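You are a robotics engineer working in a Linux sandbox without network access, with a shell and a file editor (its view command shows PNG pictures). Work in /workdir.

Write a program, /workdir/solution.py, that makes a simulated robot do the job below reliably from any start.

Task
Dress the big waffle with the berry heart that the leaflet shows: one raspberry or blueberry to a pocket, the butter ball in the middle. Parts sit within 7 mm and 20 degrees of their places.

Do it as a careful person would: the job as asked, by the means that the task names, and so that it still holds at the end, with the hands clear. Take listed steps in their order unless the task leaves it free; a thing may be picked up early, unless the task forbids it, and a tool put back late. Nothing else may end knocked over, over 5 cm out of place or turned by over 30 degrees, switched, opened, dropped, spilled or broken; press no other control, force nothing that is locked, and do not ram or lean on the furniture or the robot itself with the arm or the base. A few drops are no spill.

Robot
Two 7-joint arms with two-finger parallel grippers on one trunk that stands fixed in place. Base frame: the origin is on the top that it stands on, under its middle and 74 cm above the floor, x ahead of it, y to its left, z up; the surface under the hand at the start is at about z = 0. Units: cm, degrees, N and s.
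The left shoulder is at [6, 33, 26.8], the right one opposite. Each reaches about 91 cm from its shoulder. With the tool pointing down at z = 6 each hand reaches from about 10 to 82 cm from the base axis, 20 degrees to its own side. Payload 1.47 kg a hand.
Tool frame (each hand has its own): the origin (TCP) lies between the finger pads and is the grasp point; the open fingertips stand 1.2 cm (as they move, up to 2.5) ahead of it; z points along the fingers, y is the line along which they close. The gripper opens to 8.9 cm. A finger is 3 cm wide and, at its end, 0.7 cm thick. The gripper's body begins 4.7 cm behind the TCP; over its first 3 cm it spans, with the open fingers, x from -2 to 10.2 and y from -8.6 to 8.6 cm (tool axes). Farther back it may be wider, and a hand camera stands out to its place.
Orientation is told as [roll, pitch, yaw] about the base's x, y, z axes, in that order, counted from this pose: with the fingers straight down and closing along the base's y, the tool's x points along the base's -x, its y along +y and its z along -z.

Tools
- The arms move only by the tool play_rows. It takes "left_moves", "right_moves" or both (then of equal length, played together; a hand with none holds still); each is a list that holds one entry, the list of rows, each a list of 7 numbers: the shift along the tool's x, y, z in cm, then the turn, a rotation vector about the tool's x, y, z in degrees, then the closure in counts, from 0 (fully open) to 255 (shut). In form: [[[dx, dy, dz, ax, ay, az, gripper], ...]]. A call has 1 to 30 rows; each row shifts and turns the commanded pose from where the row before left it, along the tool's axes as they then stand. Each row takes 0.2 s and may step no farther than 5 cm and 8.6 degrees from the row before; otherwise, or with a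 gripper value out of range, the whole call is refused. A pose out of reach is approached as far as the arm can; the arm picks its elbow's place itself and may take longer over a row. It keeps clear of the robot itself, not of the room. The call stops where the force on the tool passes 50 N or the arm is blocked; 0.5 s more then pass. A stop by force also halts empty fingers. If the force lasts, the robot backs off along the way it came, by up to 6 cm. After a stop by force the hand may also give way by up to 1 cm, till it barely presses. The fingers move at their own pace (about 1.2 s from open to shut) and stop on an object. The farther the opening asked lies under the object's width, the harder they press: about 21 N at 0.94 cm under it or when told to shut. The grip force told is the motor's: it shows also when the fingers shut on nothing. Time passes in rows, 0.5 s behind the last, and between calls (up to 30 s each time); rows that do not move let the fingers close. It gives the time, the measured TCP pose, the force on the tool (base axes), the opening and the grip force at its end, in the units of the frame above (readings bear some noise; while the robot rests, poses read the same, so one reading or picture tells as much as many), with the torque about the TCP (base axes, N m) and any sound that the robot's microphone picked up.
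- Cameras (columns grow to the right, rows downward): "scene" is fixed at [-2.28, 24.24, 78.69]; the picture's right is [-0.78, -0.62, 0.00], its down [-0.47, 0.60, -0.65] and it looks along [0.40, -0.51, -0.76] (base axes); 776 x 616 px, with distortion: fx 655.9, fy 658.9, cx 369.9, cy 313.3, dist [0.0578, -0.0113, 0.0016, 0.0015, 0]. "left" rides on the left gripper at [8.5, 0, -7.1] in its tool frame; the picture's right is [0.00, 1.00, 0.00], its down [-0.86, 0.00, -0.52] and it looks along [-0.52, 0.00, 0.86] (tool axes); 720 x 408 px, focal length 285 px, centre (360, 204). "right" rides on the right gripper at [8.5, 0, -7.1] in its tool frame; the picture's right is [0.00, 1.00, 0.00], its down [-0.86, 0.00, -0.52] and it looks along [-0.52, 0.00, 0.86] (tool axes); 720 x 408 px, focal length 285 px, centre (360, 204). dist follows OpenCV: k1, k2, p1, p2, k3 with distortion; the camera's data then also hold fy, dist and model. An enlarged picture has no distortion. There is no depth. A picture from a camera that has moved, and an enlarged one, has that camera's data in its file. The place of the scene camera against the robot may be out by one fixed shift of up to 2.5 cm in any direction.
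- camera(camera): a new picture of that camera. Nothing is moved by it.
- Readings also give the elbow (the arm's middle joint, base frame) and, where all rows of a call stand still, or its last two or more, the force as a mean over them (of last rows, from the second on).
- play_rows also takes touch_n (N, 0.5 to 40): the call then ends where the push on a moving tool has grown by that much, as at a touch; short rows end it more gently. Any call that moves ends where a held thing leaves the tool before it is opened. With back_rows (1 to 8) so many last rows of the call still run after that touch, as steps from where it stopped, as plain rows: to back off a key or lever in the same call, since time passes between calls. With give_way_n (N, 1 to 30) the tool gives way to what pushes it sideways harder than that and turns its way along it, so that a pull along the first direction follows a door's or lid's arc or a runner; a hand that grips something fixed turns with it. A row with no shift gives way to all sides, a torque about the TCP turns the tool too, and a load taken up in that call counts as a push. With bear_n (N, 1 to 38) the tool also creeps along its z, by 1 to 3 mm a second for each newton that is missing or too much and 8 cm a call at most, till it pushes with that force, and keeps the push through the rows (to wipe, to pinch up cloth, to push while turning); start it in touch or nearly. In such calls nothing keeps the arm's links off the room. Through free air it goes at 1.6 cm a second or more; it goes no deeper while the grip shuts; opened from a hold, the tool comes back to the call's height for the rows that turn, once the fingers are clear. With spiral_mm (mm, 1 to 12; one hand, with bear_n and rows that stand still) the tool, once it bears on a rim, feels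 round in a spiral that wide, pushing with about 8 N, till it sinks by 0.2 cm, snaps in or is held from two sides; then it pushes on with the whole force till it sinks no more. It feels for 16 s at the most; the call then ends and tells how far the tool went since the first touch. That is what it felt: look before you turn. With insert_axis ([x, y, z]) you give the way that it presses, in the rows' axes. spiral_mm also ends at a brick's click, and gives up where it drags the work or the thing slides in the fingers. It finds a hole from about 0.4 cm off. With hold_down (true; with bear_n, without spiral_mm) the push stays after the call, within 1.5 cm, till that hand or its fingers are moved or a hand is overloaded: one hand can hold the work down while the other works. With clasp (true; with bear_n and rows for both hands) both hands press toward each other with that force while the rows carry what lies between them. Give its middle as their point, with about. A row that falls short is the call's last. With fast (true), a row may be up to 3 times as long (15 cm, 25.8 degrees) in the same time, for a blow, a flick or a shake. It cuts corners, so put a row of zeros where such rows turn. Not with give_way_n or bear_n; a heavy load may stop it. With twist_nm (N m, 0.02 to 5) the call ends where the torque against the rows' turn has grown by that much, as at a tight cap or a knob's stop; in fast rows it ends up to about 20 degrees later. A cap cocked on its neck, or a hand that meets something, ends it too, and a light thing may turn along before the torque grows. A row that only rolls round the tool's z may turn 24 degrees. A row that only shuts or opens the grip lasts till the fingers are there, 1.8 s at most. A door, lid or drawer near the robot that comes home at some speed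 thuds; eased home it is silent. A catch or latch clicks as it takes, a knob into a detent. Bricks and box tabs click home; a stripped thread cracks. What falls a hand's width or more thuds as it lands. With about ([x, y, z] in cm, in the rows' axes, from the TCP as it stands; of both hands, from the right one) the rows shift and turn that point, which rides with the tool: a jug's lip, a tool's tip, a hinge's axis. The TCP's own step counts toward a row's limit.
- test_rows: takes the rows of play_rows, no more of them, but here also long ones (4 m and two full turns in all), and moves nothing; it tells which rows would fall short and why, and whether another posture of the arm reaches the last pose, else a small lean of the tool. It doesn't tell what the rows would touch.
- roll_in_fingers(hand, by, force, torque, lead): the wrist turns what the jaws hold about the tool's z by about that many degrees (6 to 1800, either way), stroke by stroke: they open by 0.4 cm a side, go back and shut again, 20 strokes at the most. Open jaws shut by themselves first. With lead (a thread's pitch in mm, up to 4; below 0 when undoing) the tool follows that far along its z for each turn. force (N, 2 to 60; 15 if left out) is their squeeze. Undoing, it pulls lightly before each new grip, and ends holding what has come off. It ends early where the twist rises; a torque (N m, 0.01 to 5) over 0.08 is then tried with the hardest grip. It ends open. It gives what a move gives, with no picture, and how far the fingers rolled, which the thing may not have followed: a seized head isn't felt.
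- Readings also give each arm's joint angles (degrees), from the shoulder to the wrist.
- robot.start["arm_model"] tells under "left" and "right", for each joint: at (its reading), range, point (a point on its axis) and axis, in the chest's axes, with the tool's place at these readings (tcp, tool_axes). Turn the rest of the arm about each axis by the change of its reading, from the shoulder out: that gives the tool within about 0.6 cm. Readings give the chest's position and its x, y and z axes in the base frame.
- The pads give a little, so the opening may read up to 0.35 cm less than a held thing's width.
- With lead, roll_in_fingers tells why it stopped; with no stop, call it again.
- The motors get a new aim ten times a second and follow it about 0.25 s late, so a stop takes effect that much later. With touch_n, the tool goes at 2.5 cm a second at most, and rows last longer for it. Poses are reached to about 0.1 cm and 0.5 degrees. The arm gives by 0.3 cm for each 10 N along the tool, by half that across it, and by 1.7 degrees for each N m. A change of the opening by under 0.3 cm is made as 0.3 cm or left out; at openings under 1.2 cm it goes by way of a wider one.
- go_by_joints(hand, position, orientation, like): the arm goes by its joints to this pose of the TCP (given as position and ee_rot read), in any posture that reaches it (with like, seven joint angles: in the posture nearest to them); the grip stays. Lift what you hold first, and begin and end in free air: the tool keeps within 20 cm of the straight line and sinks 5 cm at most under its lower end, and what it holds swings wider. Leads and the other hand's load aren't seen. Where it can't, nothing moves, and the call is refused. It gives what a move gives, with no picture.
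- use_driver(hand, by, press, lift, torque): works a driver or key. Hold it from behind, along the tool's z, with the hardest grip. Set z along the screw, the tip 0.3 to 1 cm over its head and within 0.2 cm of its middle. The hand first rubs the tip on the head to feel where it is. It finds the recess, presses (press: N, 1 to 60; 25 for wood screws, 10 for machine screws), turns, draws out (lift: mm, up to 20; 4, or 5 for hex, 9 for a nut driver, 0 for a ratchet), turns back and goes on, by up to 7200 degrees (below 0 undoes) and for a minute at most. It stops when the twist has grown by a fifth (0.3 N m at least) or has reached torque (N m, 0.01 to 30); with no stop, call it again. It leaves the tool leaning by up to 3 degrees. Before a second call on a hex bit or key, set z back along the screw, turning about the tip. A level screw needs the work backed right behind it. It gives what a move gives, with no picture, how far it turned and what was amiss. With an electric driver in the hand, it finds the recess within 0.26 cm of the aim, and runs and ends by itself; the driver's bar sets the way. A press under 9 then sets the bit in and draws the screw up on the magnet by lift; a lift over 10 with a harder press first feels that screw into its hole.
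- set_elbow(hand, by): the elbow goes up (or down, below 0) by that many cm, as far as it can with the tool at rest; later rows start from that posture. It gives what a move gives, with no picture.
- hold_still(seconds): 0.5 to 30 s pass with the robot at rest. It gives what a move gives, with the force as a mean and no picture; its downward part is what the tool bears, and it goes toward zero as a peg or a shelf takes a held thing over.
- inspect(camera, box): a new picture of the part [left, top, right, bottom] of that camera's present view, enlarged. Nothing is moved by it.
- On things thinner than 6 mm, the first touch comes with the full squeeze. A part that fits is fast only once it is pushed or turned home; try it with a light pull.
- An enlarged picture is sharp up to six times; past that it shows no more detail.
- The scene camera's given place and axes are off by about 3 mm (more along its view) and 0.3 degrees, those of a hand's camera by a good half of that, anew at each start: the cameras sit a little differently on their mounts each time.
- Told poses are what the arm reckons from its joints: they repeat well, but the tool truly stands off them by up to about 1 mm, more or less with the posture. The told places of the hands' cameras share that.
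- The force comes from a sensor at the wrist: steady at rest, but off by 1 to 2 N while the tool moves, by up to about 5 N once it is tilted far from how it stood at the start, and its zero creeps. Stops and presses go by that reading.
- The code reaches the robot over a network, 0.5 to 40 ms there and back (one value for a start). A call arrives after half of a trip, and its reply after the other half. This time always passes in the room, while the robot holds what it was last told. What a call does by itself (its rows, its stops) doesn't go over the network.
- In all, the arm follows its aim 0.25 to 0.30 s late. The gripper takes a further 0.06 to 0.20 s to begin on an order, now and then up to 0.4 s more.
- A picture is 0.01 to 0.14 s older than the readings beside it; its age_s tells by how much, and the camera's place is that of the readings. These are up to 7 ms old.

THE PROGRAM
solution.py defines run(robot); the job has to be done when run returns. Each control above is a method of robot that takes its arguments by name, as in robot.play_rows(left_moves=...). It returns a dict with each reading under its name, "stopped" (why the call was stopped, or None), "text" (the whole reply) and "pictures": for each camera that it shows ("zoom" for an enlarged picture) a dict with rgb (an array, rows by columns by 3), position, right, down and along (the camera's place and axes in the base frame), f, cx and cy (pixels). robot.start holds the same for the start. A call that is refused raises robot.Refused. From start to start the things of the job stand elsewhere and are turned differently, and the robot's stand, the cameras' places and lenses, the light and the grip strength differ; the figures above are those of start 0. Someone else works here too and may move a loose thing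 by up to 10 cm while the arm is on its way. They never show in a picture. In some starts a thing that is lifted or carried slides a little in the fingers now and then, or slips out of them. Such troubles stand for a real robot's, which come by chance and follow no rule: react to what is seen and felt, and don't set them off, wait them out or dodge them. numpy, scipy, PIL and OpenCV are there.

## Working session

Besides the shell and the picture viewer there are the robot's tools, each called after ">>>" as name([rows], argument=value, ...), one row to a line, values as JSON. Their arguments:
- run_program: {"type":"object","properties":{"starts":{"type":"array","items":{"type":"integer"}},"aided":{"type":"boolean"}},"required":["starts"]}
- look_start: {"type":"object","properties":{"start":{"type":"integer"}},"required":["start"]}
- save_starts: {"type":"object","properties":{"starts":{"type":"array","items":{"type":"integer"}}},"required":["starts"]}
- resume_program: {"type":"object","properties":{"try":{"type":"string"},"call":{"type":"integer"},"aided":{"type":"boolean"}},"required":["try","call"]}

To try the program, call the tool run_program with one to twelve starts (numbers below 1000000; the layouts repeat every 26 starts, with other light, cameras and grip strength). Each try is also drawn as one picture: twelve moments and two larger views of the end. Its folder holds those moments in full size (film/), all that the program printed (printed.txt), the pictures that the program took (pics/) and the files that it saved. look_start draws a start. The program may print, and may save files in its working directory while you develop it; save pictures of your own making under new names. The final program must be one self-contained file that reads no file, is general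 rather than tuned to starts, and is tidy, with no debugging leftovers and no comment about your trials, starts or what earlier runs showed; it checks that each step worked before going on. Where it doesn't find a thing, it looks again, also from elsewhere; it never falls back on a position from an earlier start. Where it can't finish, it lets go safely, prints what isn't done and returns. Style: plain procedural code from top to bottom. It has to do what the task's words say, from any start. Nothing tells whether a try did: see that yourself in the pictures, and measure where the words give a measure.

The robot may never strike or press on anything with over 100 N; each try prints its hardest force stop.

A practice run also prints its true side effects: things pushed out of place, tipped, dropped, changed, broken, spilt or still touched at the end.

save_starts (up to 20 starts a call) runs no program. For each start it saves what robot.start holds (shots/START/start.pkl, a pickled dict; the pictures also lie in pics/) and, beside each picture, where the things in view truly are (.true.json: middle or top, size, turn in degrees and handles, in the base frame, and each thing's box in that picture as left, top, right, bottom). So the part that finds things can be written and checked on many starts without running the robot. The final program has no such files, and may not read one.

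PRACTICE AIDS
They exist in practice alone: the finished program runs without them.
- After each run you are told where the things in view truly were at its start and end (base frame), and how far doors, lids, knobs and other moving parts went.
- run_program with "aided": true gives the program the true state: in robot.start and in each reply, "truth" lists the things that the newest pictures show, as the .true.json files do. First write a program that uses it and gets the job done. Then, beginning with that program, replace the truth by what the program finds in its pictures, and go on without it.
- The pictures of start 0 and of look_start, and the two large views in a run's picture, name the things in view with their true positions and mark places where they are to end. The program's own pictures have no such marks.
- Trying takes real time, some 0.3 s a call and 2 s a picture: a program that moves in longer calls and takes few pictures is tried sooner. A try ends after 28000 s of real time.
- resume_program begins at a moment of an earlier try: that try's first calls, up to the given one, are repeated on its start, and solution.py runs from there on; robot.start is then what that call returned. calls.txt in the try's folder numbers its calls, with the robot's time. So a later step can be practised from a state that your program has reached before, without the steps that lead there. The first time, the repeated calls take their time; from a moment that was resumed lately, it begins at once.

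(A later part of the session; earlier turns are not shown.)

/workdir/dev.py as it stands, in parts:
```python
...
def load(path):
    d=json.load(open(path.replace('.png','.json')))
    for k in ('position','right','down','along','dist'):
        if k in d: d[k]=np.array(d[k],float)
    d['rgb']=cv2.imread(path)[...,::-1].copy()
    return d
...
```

>>> run_program(starts=[115,2,120,0], aided=true)

```text
start 115: the program ran to its end; ended at 767 s after 599 calls; force stops 0; side effects: none; picture: runs/037_start115/film.png
truly, at the start (base frame, cm): raspberry middle [25.5, -6.1, 1.4], turned -11.0 degrees; raspberry middle [39.1, -6.4, 1.4], turned -116.0 degrees; raspberry middle [40.3, -2.7, 1.4], turned -2.0 degrees; blueberry middle [26.6, -1.5, 1.2], turned 93.0 degrees; raspberry middle [13.2, -3.1, 1.0], turned 128.0 degrees; blueberry middle [44.9, -2.7, 1.2], turned -54.0 degrees; raspberry middle [14.7, -24.1, 1.0], turned 4.0 degrees; raspberry middle [9.2, -20.4, 1.0], turned -98.0 degrees; blueberry middle [36.6, -21.2, 0.8], turned 80.0 degrees; butter ball middle [40.4, -12.7, 1.3], turned -100.0 degrees; blueberry middle [14.9, -30.8, 0.8], turned 30.0 degrees; raspberry middle [19.8, -3.0, 1.4], turned 39.0 degrees; raspberry middle [0.4, -16.2, 1.0], turned -41.0 degrees; blueberry middle [29.4, -17.9, 0.8], turned -1.0 degrees; raspberry middle [46.5, -25.7, 1.0], turned 26.0 degrees; raspberry middle [40.7, -18.9, 1.0], turned -89.0 degrees
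truly, at the end (base frame, cm): raspberry middle [25.7, -6.3, 1.4], turned -14.0 degrees; raspberry middle [39.2, -6.5, 1.4], turned -117.0 degrees; raspberry middle [40.4, -2.7, 1.4], turned -3.0 degrees; blueberry middle [26.5, -1.6, 1.2], turned 94.0 degrees; raspberry middle [13.4, -3.2, 1.0], turned 127.0 degrees; blueberry middle [45.0, -2.6, 1.2], turned -53.0 degrees; raspberry middle [14.7, -24.1, 1.0], turned 4.0 degrees; raspberry middle [9.2, -20.4, 1.0], turned -98.0 degrees; blueberry middle [36.6, -21.2, 0.8], turned 80.0 degrees; butter ball middle [40.5, -12.5, 1.3], turned -106.0 degrees; blueberry middle [14.9, -30.8, 0.8], turned 30.0 degrees; raspberry middle [20.0, -3.2, 1.4], turned 40.0 degrees; raspberry middle [0.5, -16.3, 1.0], turned -40.0 degrees; blueberry middle [29.5, -18.1, 0.8], turned -2.0 degrees; raspberry middle [46.4, -25.7, 1.0], turned 23.0 degrees; raspberry middle [40.8, -19.0, 1.0], turned -88.0 degrees

start 2: the program ran to its end; ended at 815 s after 643 calls; force stops 0; side effects: none; picture: runs/037_start2/film.png
truly, at the start (base frame, cm): raspberry middle [35.0, -14.0, 1.0], turned -152.0 degrees; raspberry middle [40.2, -6.0, 1.4], turned -115.0 degrees; raspberry middle [34.1, -4.5, 1.4], turned -30.0 degrees; blueberry middle [40.2, 1.0, 1.2], turned -23.0 degrees; raspberry middle [26.9, -6.1, 1.4], turned -104.0 degrees; blueberry middle [50.5, 1.4, 1.2], turned -105.0 degrees; raspberry middle [14.7, -13.3, 1.0], turned 118.0 degrees; raspberry middle [51.1, -23.3, 1.0], turned -69.0 degrees; blueberry middle [8.0, -11.4, 0.8], turned -150.0 degrees; butter ball middle [52.1, -8.0, 1.3], turned -162.0 degrees; blueberry middle [44.4, -5.3, 1.2], turned -70.0 degrees; raspberry middle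 [18.0, -23.4, 1.0], turned 117.0 degrees; raspberry middle [46.8, -15.5, 1.0], turned -58.0 degrees; blueberry middle [30.1, -2.6, 1.2], turned -31.0 degrees; raspberry middle [10.2, -3.5, 1.0], turned 146.0 degrees; raspberry middle [19.5, -13.6, 1.0], turned 12.0 degrees
truly, at the end (base frame, cm): raspberry middle [35.0, -14.1, 1.0], turned -150.0 degrees; raspberry middle [40.4, -5.9, 1.4], turned -113.0 degrees; raspberry middle [34.2, -4.5, 1.4], turned -28.0 degrees; blueberry middle [40.2, 1.2, 1.2], turned -23.0 degrees; raspberry middle [27.0, -6.1, 1.4], turned -105.0 degrees; blueberry middle [50.5, 1.6, 1.2], turned -104.0 degrees; raspberry middle [7.5, -16.5, 1.0], turned 114.0 degrees; raspberry middle [51.2, -23.2, 1.0], turned -67.0 degrees; blueberry middle [8.0, -11.5, 0.8], turned -153.0 degrees; butter ball middle [52.1, -8.1, 1.3], turned -158.0 degrees; blueberry middle [44.4, -5.3, 1.2], turned -68.0 degrees; raspberry middle [18.0, -23.4, 1.0], turned 121.0 degrees; raspberry middle [46.8, -15.6, 1.0], turned -60.0 degrees; blueberry middle [30.2, -2.7, 1.2], turned -25.0 degrees; raspberry middle [10.3, -3.6, 1.0], turned 141.0 degrees; raspberry middle [19.4, -13.6, 1.0], turned 11.0 degrees

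start 120: the program ran to its end; ended at 668 s after 524 calls; force stops 0; side effects: none; picture: runs/037_start120/film.png
truly, at the start (base frame, cm): raspberry middle [11.2, 1.2, 1.0], turned 84.0 degrees; raspberry middle [50.3, 8.5, 1.4], turned 112.0 degrees; raspberry middle [50.2, -11.1, 1.0], turned 173.0 degrees; blueberry middle [51.1, 2.2, 1.2], turned -127.0 degrees; raspberry middle [30.4, -4.3, 1.0], turned -115.0 degrees; blueberry middle [46.6, 6.1, 1.2], turned 146.0 degrees; raspberry middle [44.5, 2.4, 1.4], turned -176.0 degrees; raspberry middle [17.4, 10.7, 1.0], turned -64.0 degrees; blueberry middle [25.0, 11.8, 1.2], turned -106.0 degrees; butter ball middle [52.0, -3.1, 0.9], turned 85.0 degrees; blueberry middle [46.8, -5.1, 0.8], turned 57.0 degrees; raspberry middle [37.0, -3.7, 1.0], turned -132.0 degrees; raspberry middle [14.2, -10.8, 1.0], turned 107.0 degrees; blueberry middle [26.1, 7.6, 1.2], turned 106.0 degrees; raspberry middle [41.9, -2.9, 1.0], turned 65.0 degrees; raspberry middle [42.5, 8.8, 1.4], turned 8.0 degrees
truly, at the end (base frame, cm): raspberry middle [11.2, 1.1, 1.0], turned 82.0 degrees; raspberry middle [50.3, 8.5, 1.4], turned 112.0 degrees; raspberry middle [50.3, -11.2, 1.0], turned 178.0 degrees; blueberry middle [51.1, 2.2, 1.2], turned -127.0 degrees; raspberry middle [30.4, -4.4, 1.0], turned -113.0 degrees; blueberry middle [46.6, 6.1, 1.2], turned 146.0 degrees; raspberry middle [44.6, 2.3, 1.4], turned -175.0 degrees; raspberry middle [17.4, 10.6, 1.0], turned -64.0 degrees; blueberry middle [25.3, 11.7, 1.2], turned -104.0 degrees; butter ball middle [52.0, -3.1, 0.9], turned 85.0 degrees; blueberry middle [46.8, -5.2, 0.8], turned 55.0 degrees; raspberry middle [37.1, -3.7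, 1.0], turned -132.0 degrees; raspberry middle [14.3, -10.8, 1.0], turned 109.0 degrees; blueberry middle [26.2, 7.6, 1.2], turned 104.0 degrees; raspberry middle [42.0, -3.0, 1.0], turned 66.0 degrees; raspberry middle [42.5, 8.8, 1.4], turned 8.0 degrees

start 0: the program ran to its end; ended at 833 s after 671 calls; force stops 0; side effects: none; picture: runs/037_start0/film.png
truly, at the start (base frame, cm): raspberry middle [30.7, -9.3, 1.4], turned -169.0 degrees; raspberry middle [36.4, -7.5, 1.4], turned 130.0 degrees; raspberry middle [43.9, -12.8, 1.4], turned -148.0 degrees; blueberry middle [47.8, -25.8, 0.8], turned 51.0 degrees; raspberry middle [19.2, -30.5, 1.0], turned 38.0 degrees; blueberry middle [11.4, -0.7, 0.8], turned 92.0 degrees; raspberry middle [37.4, -25.5, 1.0], turned 162.0 degrees; raspberry middle [50.5, -31.7, 1.0], turned 103.0 degrees; blueberry middle [30.1, -15.8, 1.2], turned 19.0 degrees; butter ball middle [50.1, -8.4, 1.3], turned 136.0 degrees; blueberry middle [41.4, -25.2, 0.8], turned 12.0 degrees; raspberry middle [26.2, -17.5, 1.4], turned 85.0 degrees; raspberry middle [16.9, -9.0, 1.0], turned 85.0 degrees; blueberry middle [40.3, -12.3, 1.2], turned -44.0 degrees; raspberry middle [30.2, -24.3, 1.0], turned 12.0 degrees; raspberry middle [50.5, -12.8, 1.4], turned -162.0 degrees
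truly, at the end (base frame, cm): raspberry middle [30.8, -9.4, 1.4], turned -168.0 degrees; raspberry middle [33.9, -12.3, 1.4], turned 132.0 degrees; raspberry middle [43.9, -12.9, 1.4], turned -143.0 degrees; blueberry middle [47.8, -25.9, 0.8], turned 49.0 degrees; raspberry middle [19.2, -30.5, 1.0], turned 38.0 degrees; blueberry middle [11.4, -0.7, 0.8], turned 95.0 degrees; raspberry middle [37.4, -25.6, 1.0], turned 162.0 degrees; raspberry middle [50.6, -31.8, 1.0], turned 103.0 degrees; blueberry middle [30.0, -15.8, 1.2], turned 16.0 degrees; butter ball middle [50.2, -8.4, 1.3], turned 138.0 degrees; blueberry middle [41.4, -25.3, 0.8], turned 10.0 degrees; raspberry middle [26.3, -17.2, 1.4], turned 84.0 degrees; raspberry middle [17.0, -9.1, 1.0], turned 87.0 degrees; blueberry middle [40.3, -12.4, 1.2], turned -42.0 degrees; raspberry middle [30.1, -24.3, 1.0], turned 12.0 degrees; raspberry middle [50.6, -12.9, 1.4], turned -163.0 degrees
```

```bash
cd /workdir; for d in runs/037*; do echo $d; cat $d/log.txt; done
```

```text
runs/037_start0
rasp 0 1.95 1.72/2.3>1.72/2.0|2.01 1.68/1.7>1.72/1.7|2.01 1.75/2.6>1.75/3.1|1.91 1.72/2.2>1.72/1.9|1.91 1.75/2.3>1.75/2.6|1.91 1.75/1.7>1.75/1.6|1.91 1.72/2.0>1.72/1.8|1.91 1.72/1.2>1.72/0.7
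rasp 0 2.01 1.58/0.1>1.55/0.1
rasp 0 1.95 1.72/2.7>1.72/1.9|2.01 1.75/2.9>1.75/2.7|1.91 1.72/2.3>1.75/1.7|1.91 1.75/2.2>1.75/2.7|1.91 1.72/1.7>1.72/1.7|2.01 1.72/2.2>1.72/1.9|1.91 1.72/2.5>1.72/1.2|2.01 1.75/2.2>1.75/2.8
blue 0 1.72 1.58/2.9>1.58/2.8|1.75 1.58/2.4>1.58/1.8|1.75 1.58/2.6>1.58/2.2|1.75 1.55/1.6>1.55/2.1|1.75 1.58/3.2>1.58/2.5|1.75 1.58/3.6>1.58/3.8|1.75 1.58/1.9>1.58/2.5|1.75 1.58/1.8>1.58/2.1
blue 0 1.75 1.65/2.9>1.65/1.8|1.68 1.58/3.7>1.58/3.4|1.75 1.55/1.8>1.55/1.9|1.75 1.58/3.1>1.58/2.7|1.75 1.58/1.8>1.58/2.6|1.75 1.58/2.4>1.58/2.1|1.82 1.58/3.4>1.58/3.7|1.75 1.65/2.4>1.65/3.1
rasp 0 2.01 1.75/2.1>1.75/3.4|1.91 1.75/2.4>1.75/2.5|1.91 1.72/1.4>1.72/1.2|2.01 1.72/1.8>1.72/2.2|2.01 1.72/2.8>1.72/2.0|1.91 1.75/2.7>1.75/2.1|1.91 1.75/2.1>1.75/2.1|1.91 1.75/1.8>1.75/1.5
rasp 0 1.91 1.75/1.6>1.75/2.0|1.91 1.75/2.5>1.75/2.5|1.91 1.72/2.0>1.72/1.1|2.01 1.72/2.4>1.72/1.9|1.91 1.72/2.0>1.72/1.7|1.88 1.75/2.5>1.75/2.6|1.91 1.75/1.9>1.75/1.9|1.91 1.75/2.9>1.75/2.0
blue 0 1.72 1.58/2.5>1.58/3.0|1.75 1.58/2.5>1.58/1.9|1.75 1.58/2.1>1.58/2.1|1.75 1.55/1.6>1.55/1.8|1.75 1.58/2.8>1.58/2.9|1.75 1.58/3.6>1.58/4.0|1.75 1.58/3.3>1.65/2.8|1.82 1.58/3.2>1.58/3.6
butt 0 1.91 1.82/2.1>1.82/2.5|1.95 1.85/2.4>1.85/1.6|2.01 1.75/3.5>1.75/2.9|1.91 1.82/3.0>1.82/2.3|1.95 1.75/1.5>1.75/1.4|1.95 1.82/1.8>1.82/2.4|1.95 1.82/1.9>1.82/2.6|1.95 1.85/2.1>1.85/3.0
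blue 0 1.82 1.58/3.8>1.58/3.7|1.75 1.55/1.9>1.55/1.9|1.72 1.58/2.8>1.58/2.9|1.75 1.58/1.7>1.58/1.4|1.75 1.65/2.3>1.65/2.0|1.82 1.58/3.3>1.58/3.7|1.72 1.58/2.3>1.58/2.3|1.75 1.55/1.4>1.55/1.8
rasp 0 1.95 1.72/1.0>1.72/1.5|1.91 1.72/2.4>1.72/2.2|1.91 1.75/2.1>1.75/2.3|1.91 1.75/2.0>1.75/2.2|1.91 1.75/2.6>1.75/2.5|1.91 1.72/1.4>1.72/1.3|2.01 1.68/1.5>1.68/1.5|1.95 1.72/2.6>1.72/2.8
rasp 0 2.01 1.72/2.6>1.72/2.0|2.01 1.72/1.8>1.72/2.5|2.01 1.75/2.6>1.75/2.4|1.91 1.75/2.0>1.75/2.0|1.91 1.75/2.1>1.75/2.1|1.91 1.72/1.4>1.72/1.5|2.01 1.68/1.6>1.68/1.3|1.95 1.72/2.4>1.72/2.7
blue 0 1.68 1.58/2.6>1.58/3.1|1.75 1.58/3.1>1.58/2.4|1.75 1.52/2.7>1.52/3.1|1.72 1.58/2.7>1.58/3.1|1.75 1.58/2.4>1.58/2.4|1.75 1.58/2.2>1.58/2.6|1.75 1.58/3.5>1.58/3.7|1.75 1.58/2.2>1.58/2.3
rasp 0 1.95 1.68/2.0>1.68/2.0|1.95 1.72/2.0>1.72/2.6|2.01 1.75/2.6>1.75/2.6|1.91 1.75/2.3>1.75/2.8|1.91 1.75/1.8>1.75/1.5|1.91 1.72/1.7>1.72/1.6|2.01 1.68/2.0>1.68/1.7|1.95 1.72/2.5>1.72/2.4
rasp 0 2.01 1.75/2.9>1.75/2.2|1.91 1.75/2.4>1.75/2.2|1.91 1.72/1.0>1.72/1.7|2.01 1.72/2.2>1.72/2.4|1.91 1.72/2.5>1.72/2.9|1.91 1.75/2.4>1.75/2.5|1.91 1.75/2.0>1.75/2.0|1.91 1.75/2.6>1.75/3.4
runs/037_start115
rasp 0 1.95 1.72/2.6>1.72/2.5|1.99 1.72/2.9>1.72/3.1|1.99 1.68/1.8>1.68/1.9|1.95 1.72/2.4>1.72/2.7|1.95 1.72/3.4>1.72/2.5|1.95 1.72/2.7>1.72/3.1|1.99 1.72/2.8>1.72/3.1|1.99 1.72/2.6>1.72/2.5
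rasp 0 1.99 1.76/3.1>1.76/3.1|1.91 1.72/2.4>1.72/2.4|1.99 1.72/3.0>1.72/2.6|1.99 1.68/1.9>1.68/1.8|1.95 1.72/3.2>1.72/3.1|1.99 1.72/2.9>1.72/3.5|1.99 1.72/2.7>1.72/2.5|1.99 1.72/2.2>1.72/2.4
rasp 0 1.99 1.68/2.3>1.68/2.8|1.95 1.72/2.4>1.72/3.2|1.95 1.76/3.0>1.76/3.5|1.91 1.72/2.8>1.72/2.9|1.91 1.72/2.6>1.72/2.3|1.91 1.68/2.0>1.68/1.7|1.95 1.68/2.5>1.68/2.6|1.95 1.72/3.3>1.72/2.8
blue 0 1.76 1.60/2.4>1.60/2.3|1.76 1.55/1.8>1.55/2.2|1.72 1.60/3.5>1.60/3.3|1.76 1.60/2.3>1.60/2.5|1.76 1.60/3.0>1.60/3.2|1.76 1.60/2.2>1.60/2.5|1.76 1.60/1.6>1.60/2.5|1.76 1.55/2.4>1.55/2.2
rasp 0 1.91 1.72/2.0>1.72/2.1|1.91 1.72/1.9>1.72/2.6|1.99 1.76/2.8>1.76/2.8|1.91 1.72/2.5>1.72/2.7|1.91 1.72/2.0>1.72/2.9|1.91 1.72/1.9>1.72/1.9|1.95 1.68/2.2>1.68/2.2|1.95 1.68/3.2>1.68/3.5
blue 0 1.76 1.60/1.7>1.60/3.1|1.76 1.55/1.7>1.55/2.2|1.76 1.60/2.9>1.60/3.2|1.76 1.55/2.5>1.55/2.2|1.76 1.64/0.1>1.64/0.0
blue 0 1.72 1.55/3.3>1.55/3.2|1.76 1.60/3.4>1.60/3.1|1.76 1.60/2.5>1.60/2.8|1.76 1.60/3.0>1.60/3.1|1.76 1.55/2.6>1.55/2.2|1.76 1.55/2.7>1.55/2.9|1.76 1.55/2.9>1.55/3.0|1.76 1.60/2.4>1.60/2.4
butt 0 1.95 1.81/3.1>1.81/2.8|1.95 1.81/3.3>1.81/3.4|1.95 1.76/2.0>1.76/2.0|1.95 1.76/2.7>1.76/2.9|1.95 1.81/2.6>1.81/3.1|1.95 1.81/3.5>1.81/3.0|1.95 1.81/2.6>1.81/3.2|1.95 1.81/2.2>1.81/3.1
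rasp 0 1.95 1.72/3.3>1.72/2.7|1.99 1.72/3.0>1.72/2.6|1.99 1.72/3.0>1.72/2.6|1.99 1.68/2.0>1.68/2.1|1.95 1.72/3.9>1.72/3.0|1.99 1.76/3.1>1.76/3.7|1.91 1.76/3.1>1.76/3.0|1.91 1.72/2.2>1.72/1.9
rasp 0 1.99 1.72/2.6>1.72/2.8|1.99 1.76/3.2>1.76/3.0|1.91 1.72/2.8>1.72/2.0|1.99 1.72/2.7>1.72/2.7|1.91 1.72/2.2>1.72/2.1|1.99 1.72/2.7>1.72/3.0|1.99 1.72/2.6>1.72/2.5|1.99 1.72/3.2>1.72/3.0
blue 0 1.68 1.60/3.1>1.60/3.6|1.72 1.60/3.5>1.60/3.8|1.76 1.55/3.1>1.55/2.4|1.76 1.60/2.6>1.60/2.7|1.76 1.55/2.9>1.55/2.7|1.76 1.60/3.4>1.60/2.6|1.76 1.60/3.2>1.60/2.7|1.76 1.60/3.2>1.60/2.8
rasp 0 1.95 1.72/3.5>1.72/3.0|1.99 1.68/2.3>1.68/3.0|1.95 1.72/2.7>1.72/3.5|1.99 1.72/2.3>1.72/1.7|1.99 1.72/3.1>1.72/2.6|1.99 1.72/3.0>1.72/2.8|1.99 1.72/2.7>1.72/2.3|1.99 1.68/1.7>1.68/1.7
rasp 0 1.95 1.72/3.1>1.72/3.1|1.95 1.68/2.2>1.68/2.3|1.95 1.72/2.9>1.72/3.3|1.95 1.68/2.5>1.68/2.9|1.95 1.72/3.0>1.72/2.7|1.99 1.68/2.0>1.72/1.9|1.95 1.68/2.5>1.68/2.9|1.95 1.68/2.0>1.68/2.2
runs/037_start120
rasp 0 2.00 1.75/2.9>1.75/3.0|1.93 1.73/3.0>1.75/1.8|1.93 1.75/2.4>1.75/3.2|1.93 1.68/1.8>1.68/2.2|2.00 1.75/3.7>1.75/3.8|1.93 1.75/2.5>1.75/2.9|1.93 1.75/2.7>1.75/2.8|1.93 1.75/2.1>1.75/2.7
rasp 0 1.93 1.75/2.4>1.75/3.0|1.93 1.75/2.6>1.75/3.1|1.93 1.73/2.4>1.73/2.0|1.93 1.75/3.2>1.75/3.4|1.93 1.73/2.0>1.73/2.4|2.00 1.73/3.4>1.73/3.1|2.00 1.73/2.2>1.73/2.9|2.00 1.75/3.0>1.75/3.0
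rasp 0 1.93 1.75/3.4>1.75/3.1|1.93 1.75/3.3>1.75/2.6|1.93 1.73/2.0>1.73/2.2|2.00 1.73/2.4>1.73/2.3|2.00 1.73/3.0>1.75/3.4|1.93 1.75/3.3>1.75/2.7|1.93 1.75/3.4>1.75/3.1|1.93 1.75/2.7>1.75/2.6
rasp 0 1.93 1.73/1.8>1.73/2.1|2.00 1.73/3.2>1.73/2.8|2.00 1.75/2.9>1.75/2.8|1.93 1.75/2.9>1.75/2.8|1.93 1.75/2.5>1.75/2.4|1.93 1.73/2.0>1.73/2.0|2.00 1.68/2.2>1.68/2.3|1.95 1.73/2.8>1.73/3.5
rasp 0 2.00 1.68/2.3>1.68/2.4|1.95 1.73/3.4>1.73/3.1|2.00 1.75/3.7>1.75/3.6|1.93 1.75/3.0>1.75/3.0|1.93 1.75/2.6>1.75/3.2|1.93 1.73/1.9>1.73/2.0|2.00 1.68/2.3>1.68/2.0|1.95 1.73/3.7>1.73/3.0
blue 0 1.80 1.55/4.0>1.55/3.4|1.73 1.52/3.1>1.52/2.7|1.73 1.60/2.8>1.60/3.6|1.73 1.52/1.7>1.52/2.5|1.73 1.60/3.0>1.60/3.3|1.73 1.60/3.4>1.60/2.6|1.75 1.60/2.7>1.60/2.7|1.75 1.55/2.1>1.55/2.8
blue 0 1.75 1.60/2.7>1.60/3.1|1.75 1.55/2.8>1.55/3.0|1.73 1.60/2.6>1.60/3.2|1.75 1.55/2.6>1.55/2.3|1.73 1.60/3.4>1.60/2.6|1.75 1.60/2.6>1.60/2.9|1.75 1.60/2.7>1.60/3.1|1.75 1.55/1.8>1.55/2.3
rasp 0 1.93 1.75/2.0>1.75/2.1|1.93 1.68/1.1>1.73/2.0|2.00 1.75/3.6>1.75/3.5|1.93 1.73/2.4>1.73/1.9|1.93 1.75/2.9>1.75/3.1|1.93 1.75/2.2>1.75/2.3|1.93 1.73/2.2>1.73/2.6|1.93 1.73/2.5>1.73/1.9
rasp 0 1.95 1.68/2.9>1.68/2.8|1.95 1.73/3.2>1.73/3.4|2.00 1.75/2.9>1.75/3.0|1.93 1.75/2.9>1.75/3.0|1.93 1.75/2.8>1.75/2.2|1.93 1.73/1.9>1.73/1.9|2.00 1.68/2.5>1.68/2.4|1.95 1.73/3.3>1.73/3.2
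blue 0 1.68 1.55/3.6>1.55/3.7|1.73 1.52/2.5>1.52/2.5|1.73 1.60/3.5>1.60/3.8|1.73 1.55/2.5>1.55/2.6|1.73 1.60/3.2>1.60/3.3|1.75 1.60/2.6>1.60/2.5|1.75 1.55/2.4>1.55/2.8|1.73 1.52/1.8>1.52/2.2
rasp 0 1.93 1.75/2.3>1.75/2.6|1.93 1.75/3.3>1.75/3.0|1.93 1.73/2.6>1.73/2.5|1.93 1.75/3.3>1.75/3.3|1.93 1.73/2.5>1.73/2.3|2.00 1.73/3.0>1.73/3.0|2.00 1.73/3.0>1.73/3.1|2.00 1.75/3.3>1.75/3.0
runs/037_start2
rasp 0 1.92 1.77/2.7>1.77/2.8|1.92 1.77/2.2>1.77/2.5|1.92 1.67/1.9>1.67/1.5|1.96 1.73/3.1>1.73/2.9|1.99 1.73/3.2>1.73/3.1|1.99 1.73/3.2>1.73/3.2|1.92 1.73/3.2>1.77/2.8|1.92 1.73/2.5>1.77/2.1
rasp 0 1.92 1.67/1.8>1.67/2.3|1.96 1.73/2.9>1.73/2.5|1.99 1.73/3.1>1.73/3.1|1.99 1.73/3.1>1.73/2.4|1.99 1.73/2.3>1.73/2.1|1.99 1.67/2.1>1.67/2.0|1.96 1.67/2.3>1.67/1.9|1.96 1.67/3.2>1.67/3.3
rasp 0 1.96 1.67/2.4>1.67/2.1|1.96 1.73/3.8>1.73/2.9|1.96 1.73/3.5>1.73/3.2|1.99 1.73/2.9>1.73/3.1|1.99 1.73/2.3>1.73/2.4|1.96 1.67/2.0>1.67/1.9|1.96 1.63/1.9>1.63/1.8|1.96 1.73/1.9>1.73/1.9
blue 0 1.67 1.56/3.4>1.56/3.3|1.73 1.52/2.4>1.52/2.8|1.73 1.60/3.4>1.60/3.5|1.77 1.56/2.8>1.56/2.3|1.77 1.60/3.3>1.60/2.8|1.77 1.60/3.2>1.60/2.7|1.77 1.60/2.3>1.60/3.4|1.77 1.56/2.7>1.56/2.0
rasp 0 1.92 1.77/2.5>1.77/2.8|1.92 1.73/2.0>1.73/1.5|1.99 1.73/3.1>1.73/3.1|1.99 1.67/1.9>1.67/2.5|1.96 1.73/2.9>1.73/2.8|1.99 1.73/2.6>1.73/2.7|1.99 1.73/3.4>1.73/3.1|1.99 1.67/2.1>1.67/2.1
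rasp 0 1.96 1.88/0.1>1.88/0.1
rasp 0 1.96 1.73/3.4>1.73/2.8|1.99 1.73/2.7>1.73/2.1|1.99 1.67/1.4>1.67/2.2|1.96 1.73/2.7>1.73/3.3|1.96 1.73/2.6>1.73/2.2|1.96 1.73/3.2>1.73/3.2|1.99 1.73/3.0>1.73/2.8|1.99 1.73/2.9>1.73/2.7
blue 0 1.81 1.60/4.0>1.60/4.0|1.73 1.60/2.7>1.60/2.7|1.73 1.60/3.3>1.60/3.0|1.77 1.56/2.5>1.56/2.2|1.73 1.60/3.2>1.60/3.9|1.77 1.60/3.1>1.60/2.9|1.77 1.60/2.7>1.60/3.1|1.77 1.56/3.2>1.60/3.0
butt 0 1.96 1.77/1.7>1.77/1.6|1.96 1.77/0.0>1.84/0.1
blue 0 1.73 1.56/3.3>1.56/3.6|1.73 1.60/3.3>1.60/3.2|1.77 1.56/2.8>1.56/3.0|1.77 1.60/2.7>1.60/3.3|1.77 1.56/2.3>1.56/2.2|1.77 1.60/2.9>1.60/3.3|1.77 1.60/2.7>1.60/3.0|1.77 1.60/3.0>1.60/3.0
rasp 0 1.96 1.73/3.2>1.73/3.1|1.96 1.73/3.6>1.73/3.6|1.99 1.67/2.7>1.67/1.8|1.96 1.73/3.1>1.73/3.0|1.99 1.67/2.0>1.67/2.3|1.96 1.73/3.3>1.73/3.2|1.96 1.67/2.6>1.67/2.6|1.96 1.73/2.9>1.73/2.9
rasp 0 1.99 1.73/3.6>1.73/2.8|1.99 1.73/3.0>1.73/2.2|1.99 1.73/3.1>1.73/2.6|1.96 1.67/1.8>1.67/1.8|1.96 1.73/2.9>1.73/2.8|1.96 1.73/2.5>1.73/2.7|1.96 1.73/3.1>1.73/2.3|1.96 1.67/2.2>1.67/1.6
blue 0 1.77 1.60/2.3>1.60/2.3|1.77 1.60/3.0>1.60/2.8|1.77 1.60/2.3>1.60/2.7|1.77 1.60/2.6>1.60/3.0|1.77 1.56/2.0>1.56/1.7|1.73 1.56/2.3>1.56/2.4|1.73 1.56/2.3>1.56/2.4|1.73 1.60/3.1>1.60/2.6
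rasp 0 1.96 1.73/3.5>1.73/3.2|1.96 1.67/1.9>1.67/2.6|1.96 1.67/2.9>1.67/2.5|1.96 1.63/2.1>1.63/1.8|1.92 1.73/1.4>1.73/2.0|1.92 1.73/2.6>1.73/2.1|1.99 1.73/2.9>1.73/2.2|1.96 1.67/2.1>1.67/2.3
rasp 0 1.96 1.73/3.8>1.73/3.4|1.96 1.67/2.3>1.67/2.1|1.96 1.73/3.0>1.73/3.4|1.96 1.67/2.4>1.67/2.4|1.96 1.73/3.4>1.73/3.2|1.99 1.73/2.5>1.73/3.0|1.99 1.73/2.6>1.73/2.9|1.99 1.67/2.6>1.67/2.0
```

```bash
cd /workdir; cat lib.py | head -90; python3 - <<'EOF'
import json,glob,numpy as np
for s in range(26):
    T={}
    for f in glob.glob('shots/%d/pics/*.true.json'%s):
        d=json.load(open(f)); d=d if isinstance(d,list) else d.get('things',d)
        for t in d:
            if t['name'] in('raspberry','blueberry','butter ball'): T[tuple(t['centre'])]=t['name'][:4]
    r=sorted((round(np.hypot(c[0]-6,c[1]+33),1),n,c[:2]) for c,n in T.items())
    print(s,len(T),[x for x in r if x[0]<15.5],[x for x in r if x[0]>54])
EOF
```

```text
import numpy as np, cv2
from scipy.spatial.transform import Rotation as Rot
DOWN = np.diag([-1.0, 1.0, -1.0])
def orient(roll=0, pitch=0, yaw=0):
    return Rot.from_euler('xyz', [roll, pitch, yaw], degrees=True).as_matrix() @ DOWN
S = {}
def note(r):
    S['r'] = r
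    return r
def pose(hand):
    r = S['r']
    return np.array(r[hand + '_position'], float), orient(*r[hand + '_ee_rot'])
def rows_to(p0, R0, p1, R1, grip, step=4.5, turn=8.0):
    rv = Rot.from_matrix(R0.T @ R1).as_rotvec(degrees=True)
    n = max(1, int(np.ceil(max(np.linalg.norm(p1 - p0) / step, np.linalg.norm(rv) / turn))))
    rows = []
    R = R0
    for i in range(n):
        rows.append([*map(float, R.T @ (p1 - p0) / n), *map(float, rv / n), int(grip)])
        R = R @ Rot.from_rotvec(rv / n, degrees=True).as_matrix()
    return rows
def move(robot, hand, p, R, grip, step=4.5, hold=0, **kw):
    p0, R0 = pose(hand)
    rows = rows_to(p0, R0, np.array(p, float), R, grip, step) + [[0,0,0,0,0,0,int(grip)]]*hold
    for i in range(0, len(rows), 30):
        r = note(robot.play_rows(**{hand + '_moves': [rows[i:i + 30]]}, **kw))
        if r['stopped']: 
            print('STOP', r['stopped']); break
    return r
def show(hand,tag=''):
    r=S['r']
    print(tag, r['clock'], r[hand+'_position'], r[hand+'_ee_rot'], 'F',r[hand+'_force'],'open',r[hand+'_opening'],'gf',r[hand+'_grip_force'],'J',r[hand+'_joint angles'])
def grip(robot,hand,g,n=1):
    return note(robot.play_rows(**{hand+'_moves':[[[0,0,0,0,0,0,int(g)]]*n]}))
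def tr(r,p):
    T=r.get('truth',[])
    t=min(T,key=lambda t:np.hypot(t['centre'][0]-p[0],t['centre'][1]-p[1]))
    return t['name'],t['centre'],t['yaw'],t['tilt'],t['foot_top_z']
SH=np.array([6,-33,26.8]); U=np.array([5.25,0,29.3]); F=np.array([-7.75,0,34.25]); HND=np.array([-7.6,0,24.68]); T0=np.diag([-1.,-1,1])
LO=np.array([-175,-116,-175,-3,-175,-95,-175]); HI=np.array([175,118,175,181,175,178,175])
def ry(a):
    c,s=np.cos(np.radians(a)),np.sin(np.radians(a)); return np.array([[c,0,s],[0,1,0],[-s,0,c]])
def rz(a):
    c,s=np.cos(np.radians(a)),np.sin(np.radians(a)); return np.array([[c,-s,0],[s,c,0],[0,0,1]])
def fk(q):
    R3=rz(q[0])@ry(q[1])@rz(q[2]); R4=R3@ry(q[3]); R6=R4@rz(q[4])@ry(q[5])
    E=SH+R3@U; W=E+R4@F
    return W+R6@HND, R6@rz(q[6])@T0, E, W
def ik(p,R,q7):
    R6=R@T0@rz(-q7); d=np.array(p)-R6@HND-SH; L=np.linalg.norm(d)
    c=(L*L-U@U-F@F)/(2*np.linalg.norm(U)*np.linalg.norm(F))
    if abs(c)>1: return []
    q4=np.degrees(np.arccos(c)+np.arctan2(U[0],U[2])-np.arctan2(F[0],F[2]))
    v=(U+ry(q4)@F)/L; a=ry(q4)[:,2]; n=d/L; y6=R6[:,1]
    ca=v@a; b=a-ca*v; sa=np.linalg.norm(b); b/=sa
    e1=y6-(y6@n)*n; m=np.linalg.norm(e1); e1/=m; e2=np.cross(n,e1)
    k=-ca*(y6@n)/(sa*m)
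    if abs(k)>1: return []
    out=[]
    for s in (1,-1):
        w=k*e1+s*np.sqrt(1-k*k)*e2
        R3=np.column_stack([n,w,np.cross(n,w)])@np.array([v,b,np.cross(v,b)])
        M=(R3@ry(q4)).T@R6
        q5=np.degrees(np.arctan2(-M[0,1],M[1,1])); q6=np.degrees(np.arctan2(-M[2,0],M[2,2]))
        for t in (1,-1):
            q=np.array([np.degrees(np.arctan2(t*R3[1,2],t*R3[0,2])),t*np.degrees(np.arccos(R3[2,2])),np.degrees(np.arctan2(t*R3[2,1],-t*R3[2,0])),q4,q5,q6,q7])
            if (q>LO+2).all() and (q<HI-2).all(): out.append(q)
    return out
def alliks(p,R,step=5):
    return [q for q7 in np.arange(-170,171,step) for q in ik(p,R,q7)]
def rpy(R):
    return [float(a) for a in Rot.from_matrix(R@DOWN).as_euler('xyz',degrees=True)]
def cost(q,now):
    P,R,E,W=fk(q)
    return (max(0,q[3]-158)*0.5)**2+(max(0,52-E[2])*0.4)**2+((np.maximum(0,np.abs(q-(LO+HI)/2)-(HI-LO)/2+20)*0.2)**2).sum()+np.abs(q-now).max()*0.02+np.abs(q-now).sum()*0.005
def goj(robot,p,R,filt=lambda q:True):
    now=np.array(S['r']['right_joint angles'])
    qs=sorted([q for q in alliks(p,R) if filt(q)],key=lambda q:cost(q,now))
    t=S['r']['clock']
    r=note(robot.go_by_joints(hand='right',position=[float(a) for a in p],orientation=rpy(R),like=[float(a) for a in qs[0]]))
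    show('right','goj %s dt %.1f'%(qs[0].round(0),r['clock']-t))
    if r['stopped']: print('STOP',r['stopped'])
    return r
def longrows(hand,poses,g=170):
    p0,R0=pose(hand); rows=[]
    for p,R in poses:
        p=np.array(p,float)
        rows.append([*map(float,R0.T@(p-p0)),*map(float,Rot.from_matrix(R0.T@R).as_rotvec(degrees=True)),g])
        p0,R0=p,R
    return rows
0 16 [(np.float64(13.4), 'rasp', (19.2, -30.5))] []
1 15 [(np.float64(11.8), 'rasp', (13.8, -24.1))] []
2 16 [(np.float64(15.4), 'rasp', (18.0, -23.4))] [(np.float64(56.2), 'blue', (50.5, 1.4))]
3 16 [(np.float64(13.7), 'blue', (14.7, -22.4))] [(np.float64(54.8), 'rasp', (50.8, -1.4))]
4 15 [(np.float64(14.5), 'blue', (19.5, -38.2)), (np.float64(14.7), 'rasp', (20.7, -33.0))] []
5 16 [(np.float64(12.9), 'rasp', (18.1, -28.4))] []
6 15 [(np.float64(10.5), 'blue', (15.9, -29.6)), (np.float64(14.0), 'rasp', (13.9, -21.4))] [(np.float64(55.3), 'rasp', (51.4, -1.5))]
7 15 [(np.float64(12.3), 'rasp', (4.1, -20.8)), (np.float64(12.9), 'rasp', (13.9, -22.8)), (np.float64(14.7), 'rasp', (19.2, -26.6))] [(np.float64(57.1), 'rasp', (50.6, 2.7))]
8 16 [(np.float64(9.2), 'blue', (10.6, -25.0))] []
9 14 [(np.float64(13.3), 'rasp', (7.6, -19.8))] []
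10 16 [(np.float64(10.2), 'rasp', (10.5, -23.8)), (np.float64(14.1), 'rasp', (19.9, -30.9))] []
11 15 [(np.float64(9.2), 'blue', (14.9, -30.8)), (np.float64(12.4), 'rasp', (14.7, -24.1)), (np.float64(13.0), 'rasp', (9.2, -20.4))] []
12 16 [(np.float64(10.3), 'rasp', (9.8, -23.4)), (np.float64(15.3), 'rasp', (10.1, -18.3))] []
13 15 [(np.float64(12.2), 'rasp', (11.9, -22.3)), (np.float64(12.7), 'rasp', (6.9, -20.3))] []
14 16 [(np.float64(9.4), 'rasp', (15.3, -31.4)), (np.float64(14.6), 'blue', (6.5, -18.4)), (np.float64(14.8), 'rasp', (17.6, -23.8))] []
15 16 [(np.float64(11.6), 'rasp', (17.3, -35.6)), (np.float64(14.3), 'rasp', (20.1, -30.9))] []
16 16 [] [(np.float64(54.9), 'butt', (52.0, -3.1)), (np.float64(55.5), 'rasp', (42.5, 8.8)), (np.float64(56.4), 'blue', (46.6, 6.1)), (np.float64(57.2), 'blue', (51.1, 2.2)), (np.float64(60.7), 'rasp', (50.3, 8.5))]
17 16 [] [(np.float64(54.2), 'rasp', (46.3, 3.3)), (np.float64(57.4), 'blue', (45.1, 9.0)), (np.float64(59.6), 'rasp', (43.4, 13.4)), (np.float64(61.6), 'rasp', (51.3, 8.8)), (np.float64(63.3), 'rasp', (48.3, 14.1))]
18 16 [] [(np.float64(54.2), 'blue', (38.0, 10.7)), (np.float64(54.5), 'rasp', (49.9, -0.7)), (np.float64(57.6), 'rasp', (49.7, 4.6)), (np.float64(60.7), 'butt', (46.2, 12.5))]
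19 16 [(np.float64(10.7), 'rasp', (11.6, -23.9)), (np.float64(11.9), 'rasp', (7.5, -21.2))] []
20 16 [] []
21 16 [(np.float64(11.8), 'rasp', (7.2, -21.3)), (np.float64(12.6), 'rasp', (18.0, -36.7)), (np.float64(14.1), 'rasp', (12.5, -20.5)), (np.float64(14.5), 'rasp', (19.8, -28.5))] []
22 16 [(np.float64(13.1), 'rasp', (10.4, -20.7)), (np.float64(14.1), 'rasp', (18.6, -26.6)), (np.float64(15.3), 'rasp', (21.2, -34.4))] []
23 15 [(np.float64(10.5), 'rasp', (14.5, -26.8))] []
24 16 [(np.float64(13.3), 'blue', (17.1, -25.7))] [(np.float64(55.6), 'rasp', (52.1, -1.9))]
25 16 [] [(np.float64(55.7), 'rasp', (50.3, 0.8))]
```

```bash
cd /workdir; cut -c1-260 runs/011_start11/printed.txt | head -50; echo ======; cut -c1-260 runs/012_start11/printed.txt | head -70
```

```text
 4.9 [37.95, -24.98, 24.94] [-0.1, 0.0, 0.0] F [-0.3, 0.0, -0.1] open 2.6 gf 0.0 J [-44.9, -44.8, 46.3, 138.2, 31.3, 78.1, 164.6]
goq [-46. -20.  64. 137.  69.  33. 118.] dt 1.6 6.5 [52.49, -13.53, 21.89] [10.6, -35.4, 26.3] F [-0.2, -0.2, 0.1] open 2.6 gf 0.1 J [-44.1, -18.4, 62.5, 137.6, 67.1, 31.7, 119.0]
goq [-48.   6.  82. 136. 106. -12.  72.] dt 1.7 8.2 [51.42, -15.23, 16.19] [-6.1, -39.2, 33.1] F [-0.1, 0.1, -0.1] open 2.6 gf 0.0 J [-48.1, 5.4, 82.4, 136.5, 105.8, -11.4, 71.4]
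goq [-49.  31. 100. 136. 143. -56.  25.] dt 1.6 9.8 [29.99, -18.07, 14.0] [-0.2, -0.1, 49.9] F [0.0, 0.1, 0.0] open 2.6 gf 0.0 J [-49.4, 30.7, 100.4, 135.9, 142.6, -56.4, 25.5]
flip+ 35 -10 row 3 (row 3: meet the robot's body; short by 4.9 cm and 0.0 degrees; no clear posture )
flip+ 35 0 row 3 (row 3: meet the robot's body; short by 4.2 cm and 0.0 degrees; no clear posture )
flip+ 35 11 row 3 (row 3: meet the robot's body; short by 3.4 cm and 0.0 degrees; no clear posture )
flip+ 35 25 row 3 (row 3: meet the robot's body; short by 4.0 cm and 0.0 degrees; no clear posture )
flip+ 35 35 row 3 (row 3: meet the robot's body; short by 4.7 cm and 0.0 degrees; no clear posture )
flip+ 35 50 row 3 (row 3: meet the robot's body; short by 5.7 cm and 0.0 degrees; no clear posture )
flip+ 45 -10 row 3 (row 3: meet the robot's body; short by 3.4 cm and 0.0 degrees; no clear posture )
flip+ 45 0 row 3 (row 3: meet the robot's body; short by 2.9 cm and 0.0 degrees; no clear posture )
flip+ 45 11 row 3 (row 3: meet the robot's body; short by 2.2 cm and 0.0 degrees; no clear posture )
flip+ 45 25 row 3 (row 3: meet the robot's body; short by 2.7 cm and 0.0 degrees; no clear posture )
flip+ 45 35 row 3 (row 3: meet the robot's body; short by 3.3 cm and 0.0 degrees; no clear posture )
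flip+ 45 50 row 3 (row 3: meet the robot's body; short by 4.2 cm and 0.0 degrees; no clear posture )
flip+ 55 -10 row 3 (row 3: meet the robot's body; short by 2.4 cm and 0.0 degrees; no clear posture )
flip+ 55 0 row 3 (row 3: meet the robot's body; short by 1.9 cm and 0.0 degrees; no clear posture ; it does with the tool turned by [6.0, -11.0, -9.0] degrees )
flip+ 55 11 row 3 (row 3: meet the robot's body; short by 1.4 cm and 0.0 degrees; another posture )
flip+ 55 25 row 3 (row 3: meet the robot's body; short by 1.7 cm and 0.0 degrees; no clear posture ; it does with the tool turned by [10.0, -7.0, -9.0] degrees )
flip+ 55 35 row 3 (row 3: meet the robot's body; short by 2.3 cm and 0.0 degrees; no clear posture )
flip+ 55 50 row 3 (row 3: meet the robot's body; short by 3.0 cm and 0.0 degrees; no clear posture )
flip+ 62 -10 row 3 (row 3: meet the robot's body; short by 1.9 cm and 0.0 degrees; no clear posture ; it does with the tool turned by [3.0, -11.0, -9.0] degrees )
flip+ 62 0 row 3 (row 3: meet the robot's body; short by 1.4 cm and 0.0 degrees; no clear posture ; it does with the tool turned by [5.0, -11.0, -9.0] degrees )
flip+ 62 11 every row is in reach
flip+ 62 25 row 3 (row 3: meet the robot's body; short by 1.2 cm and 0.0 degrees; no clear posture ; it does with the tool turned by [9.0, -7.0, -9.0] degrees )
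flip+ 62 35 row 3 (row 3: meet the robot's body; short by 1.6 cm and 0.0 degrees; no clear posture ; it does with the tool turned by [10.0, -6.0, -9.0] degrees )
flip+ 62 50 row 3 (row 3: meet the robot's body; short by 2.4 cm and 0.0 degrees; no clear posture )
goq [-37.   6.  82. 144. 106. -18.  62.] dt 1.6 11.4 [43.89, -13.25, 11.52] [-15.9, -27.5, 53.3] F [-0.3, -0.3, -0.7] open 2.6 gf 0.0 J [-35.6, 6.2, 80.3, 143.2, 107.6, -18.0, 60.7]
goq [-25. -18.  63. 151.  70.  20.  98.] dt 1.5 12.9 [41.54, -8.84, 13.17] [-6.0, -28.0, 60.7] F [-0.2, 0.0, -0.1] open 2.6 gf 0.0 J [-22.8, -17.2, 61.6, 151.5, 69.0, 19.5, 99.3]
goq [-12. -42.  45. 159.  34.  59. 135.] dt 1.5 14.4 [29.95, -18.09, 13.94] [0.0, -0.3, 50.0] F [-0.3, 0.0, 0.0] open 2.6 gf 0.1 J [-11.9, -42.1, 44.4, 159.3, 33.8, 58.2, 134.8]
normal 35 -10 row 2, 3 (row 2: meet the robot's body; short by 4.4 cm and 0.0 degrees; no clear posture )
normal 35 0 row 3 (row 3: meet the robot's body; short by 4.1 cm and 0.0 degrees; no clear posture )
normal 35 11 row 3 (row 3: meet the robot's body; short by 3.2 cm and 0.0 degrees; no clear posture )
normal 35 25 row 3 (row 3: meet the robot's body; short by 3.7 cm and 0.0 degrees; no clear posture )
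normal 35 35 row 3 (row 3: meet the robot's body; short by 4.6 cm and 0.0 degrees; no clear posture )
normal 35 50 row 3 (row 3: meet the robot's body; short by 5.8 cm and 0.0 degrees; no clear posture )
normal 45 -10 row 3 (row 3: meet the robot's body; short by 3.4 cm and 0.0 degrees; no clear posture )
normal 45 0 row 3 (row 3: meet the robot's body; short by 2.7 cm and 0.0 degrees; no clear posture )
normal 45 11 row 3 (row 3: meet the robot's body; short by 2.1 cm and 0.0 degrees; no clear posture )
normal 45 25 row 3 (row 3: meet the robot's body; short by 2.6 cm and 0.0 degrees; no clear posture )
normal 45 35 row 3 (row 3: meet the robot's body; short by 3.1 cm and 0.0 degrees; no clear posture )
normal 45 50 row 3 (row 3: meet the robot's body; short by 4.1 cm and 0.0 degrees; no clear posture )
normal 55 -10 row 3 (row 3: meet the robot's body; short by 2.4 cm and 0.0 degrees; no clear posture )
normal 55 0 row 3 (row 3: meet the robot's body; short by 1.8 cm and 0.0 degrees; no clear posture ; it does with the tool turned by [6.0, -11.0, -9.0] degrees )
normal 55 11 row 3 (row 3: meet the robot's body; short by 1.4 cm and 0.0 degrees; no clear posture ; it does with the tool turned by [8.0, -9.0, -9.0] degrees )
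normal 55 25 row 3 (row 3: meet the robot's body; short by 1.7 cm and 0.0 degrees; no clear posture ; it does with the tool turned by [10.0, -7.0, -9.0] degrees )
normal 55 35 row 3 (row 3: meet the robot's body; short by 2.1 cm and 0.0 degrees; no clear posture )
normal 55 50 row 3 (row 3: meet the robot's body; short by 2.9 cm and 0.0 degrees; no clear posture )
normal 62 -10 row 3 (row 3: meet the robot's body; short by 1.8 cm and 0.0 degrees; no clear posture ; it does with the tool turned by [-3.0, -15.0, 0.0] degrees )
======
 4.9 [37.95, -24.98, 24.94] [-0.1, 0.0, 0.0] F [-0.3, 0.0, -0.1] open 2.6 gf 0.0 J [-44.9, -44.8, 46.3, 138.2, 31.3, 78.1, 164.6]
goq [-46. -20.  64. 137.  69.  33. 118.] dt 1.6 6.5 [52.49, -13.53, 21.89] [10.6, -35.4, 26.3] F [-0.2, -0.2, 0.1] open 2.6 gf 0.1 J [-44.1, -18.4, 62.5, 137.6, 67.1, 31.7, 119.0]
goq [-48.   6.  82. 136. 106. -12.  72.] dt 1.7 8.2 [51.42, -15.23, 16.19] [-6.1, -39.2, 33.1] F [-0.1, 0.1, -0.1] open 2.6 gf 0.0 J [-48.1, 5.4, 82.4, 136.5, 105.8, -11.4, 71.4]
goq [-49.  31. 100. 136. 143. -56.  25.] dt 1.6 9.8 [29.99, -18.07, 14.0] [-0.2, -0.1, 49.9] F [0.0, 0.1, 0.0] open 2.6 gf 0.0 J [-49.4, 30.7, 100.4, 135.9, 142.6, -56.4, 25.5]
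180 40 0.8  -20:9.9 -10:9.9 0:9.7 10:9.7 20:9.6 30:9.5 45:9.2 57:9.0 70:8.7 90:row1
180 50 0.8  -20:9.2 -10:9.2 0:9.2 10:9.2 20:9.2 30:9.1 45:8.9 57:8.5 70:8.2 90:row2
180 50 3  -20:10.1 -10:10.2 0:10.1 10:10.2 20:10.1 30:10.0 45:9.7 57:9.5 70:9.1 90:row2
180 60 0.8  -20:9.0 -10:9.1 0:9.1 10:9.1 20:9.0 30:8.9 45:8.6 57:8.4 70:8.1 90:row2
200 40 0.8  -20:9.9 -10:9.9 0:9.7 10:9.7 20:9.6 30:9.5 45:9.2 57:9.0 70:8.7 90:row1
200 50 0.8  -20:9.2 -10:9.2 0:9.2 10:9.2 20:9.2 30:9.1 45:8.9 57:8.5 70:8.2 90:row2
200 50 3  -20:10.1 -10:10.2 0:10.1 10:10.2 20:10.1 30:10.0 45:9.7 57:9.5 70:9.1 90:row2
200 60 0.8  -20:9.0 -10:9.1 0:9.1 10:9.1 20:9.0 30:8.9 45:8.6 57:8.4 70:8.1 90:row2
-10 150  -10:row3the arm wo 10:row3the arm wo 30:row3the arm wo 57:15.9/0.0
-10 165  -10:row3the arm wo 10:row3the arm wo 30:row3the arm wo 57:row3the arm wo
-10 180  -10:row3the arm wo 10:row3the arm wo 30:row3the arm wo 57:row3the arm wo
-10 195  -10:row3the arm wo 10:row3the arm wo 30:row3the arm wo 57:row3the arm wo
-10 210  -10:row3the arm wo 10:row3the arm wo 30:row3the arm wo 57:row3the arm wo
-15 150  -10:15.4/0.0 10:15.3/0.0 30:15.4/0.0 57:13.8/0.0
-15 165  -10:14.6/0.0 10:14.8/0.0 30:14.6/0.0 57:14.8/0.0
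-15 180  -10:14.5/0.0 10:14.6/0.0 30:14.5/0.0 57:14.6/0.0
-15 195  -10:14.8/0.0 10:14.5/0.0 30:14.8/0.0 57:14.6/0.0
-15 210  -10:15.3/0.0 10:15.4/0.0 30:15.3/0.0 57:15.2/0.0
-20 150  -10:10.5/0.0 10:13.1/0.0 30:12.7/0.0 57:13.1/0.0
-20 165  -10:12.4/0.0 10:12.1/0.0 30:12.4/0.0 57:12.2/0.0
-20 180  -10:11.8/0.0 10:12.0/0.0 30:11.8/0.0 57:11.5/0.0
-20 195  -10:12.0/0.0 10:11.8/0.0 30:12.1/0.0 57:12.0/0.0
-20 210  -10:12.7/0.0 10:12.7/0.0 30:12.7/0.0 57:12.7/0.0
-25 150  -10:10.7/0.0 10:10.4/0.0 30:10.3/0.0 57:10.4/0.0
-25 165  -10:9.7/0.0 10:9.6/0.0 30:9.7/0.0 57:9.7/0.0
-25 180  -10:9.4/0.0 10:9.3/0.0 30:9.3/0.0 57:9.1/0.0
-25 195  -10:9.6/0.0 10:9.6/0.0 30:9.4/0.0 57:9.4/0.0
-25 210  -10:10.2/0.0 10:10.2/0.0 30:10.0/0.0 57:10.0/0.0
 12.3 [34.02, -14.93, 9.92] [0.4, -0.2, 90.0] F [-0.2, -0.1, -0.1] open 2.6 gf 0.0 J [-30.8, 45.3, 86.2, 129.3, 126.4, -61.0, -2.9]
 15.1 [33.96, 18.03, 17.93] [0.5, 59.8, 90.4] F [-0.4, -0.3, -0.6] open 8.89 gf 0.2 J [32.8, -26.8, -40.1, 160.9, 52.5, 58.8, -129.2]
 18.0 [33.99, -14.91, 9.96] [-0.1, -0.3, 0.1] F [-0.3, 0.1, -0.2] open 2.6 gf 0.0 J [-21.1, 24.8, 66.9, 126.0, 148.4, -48.2, 65.9]
```

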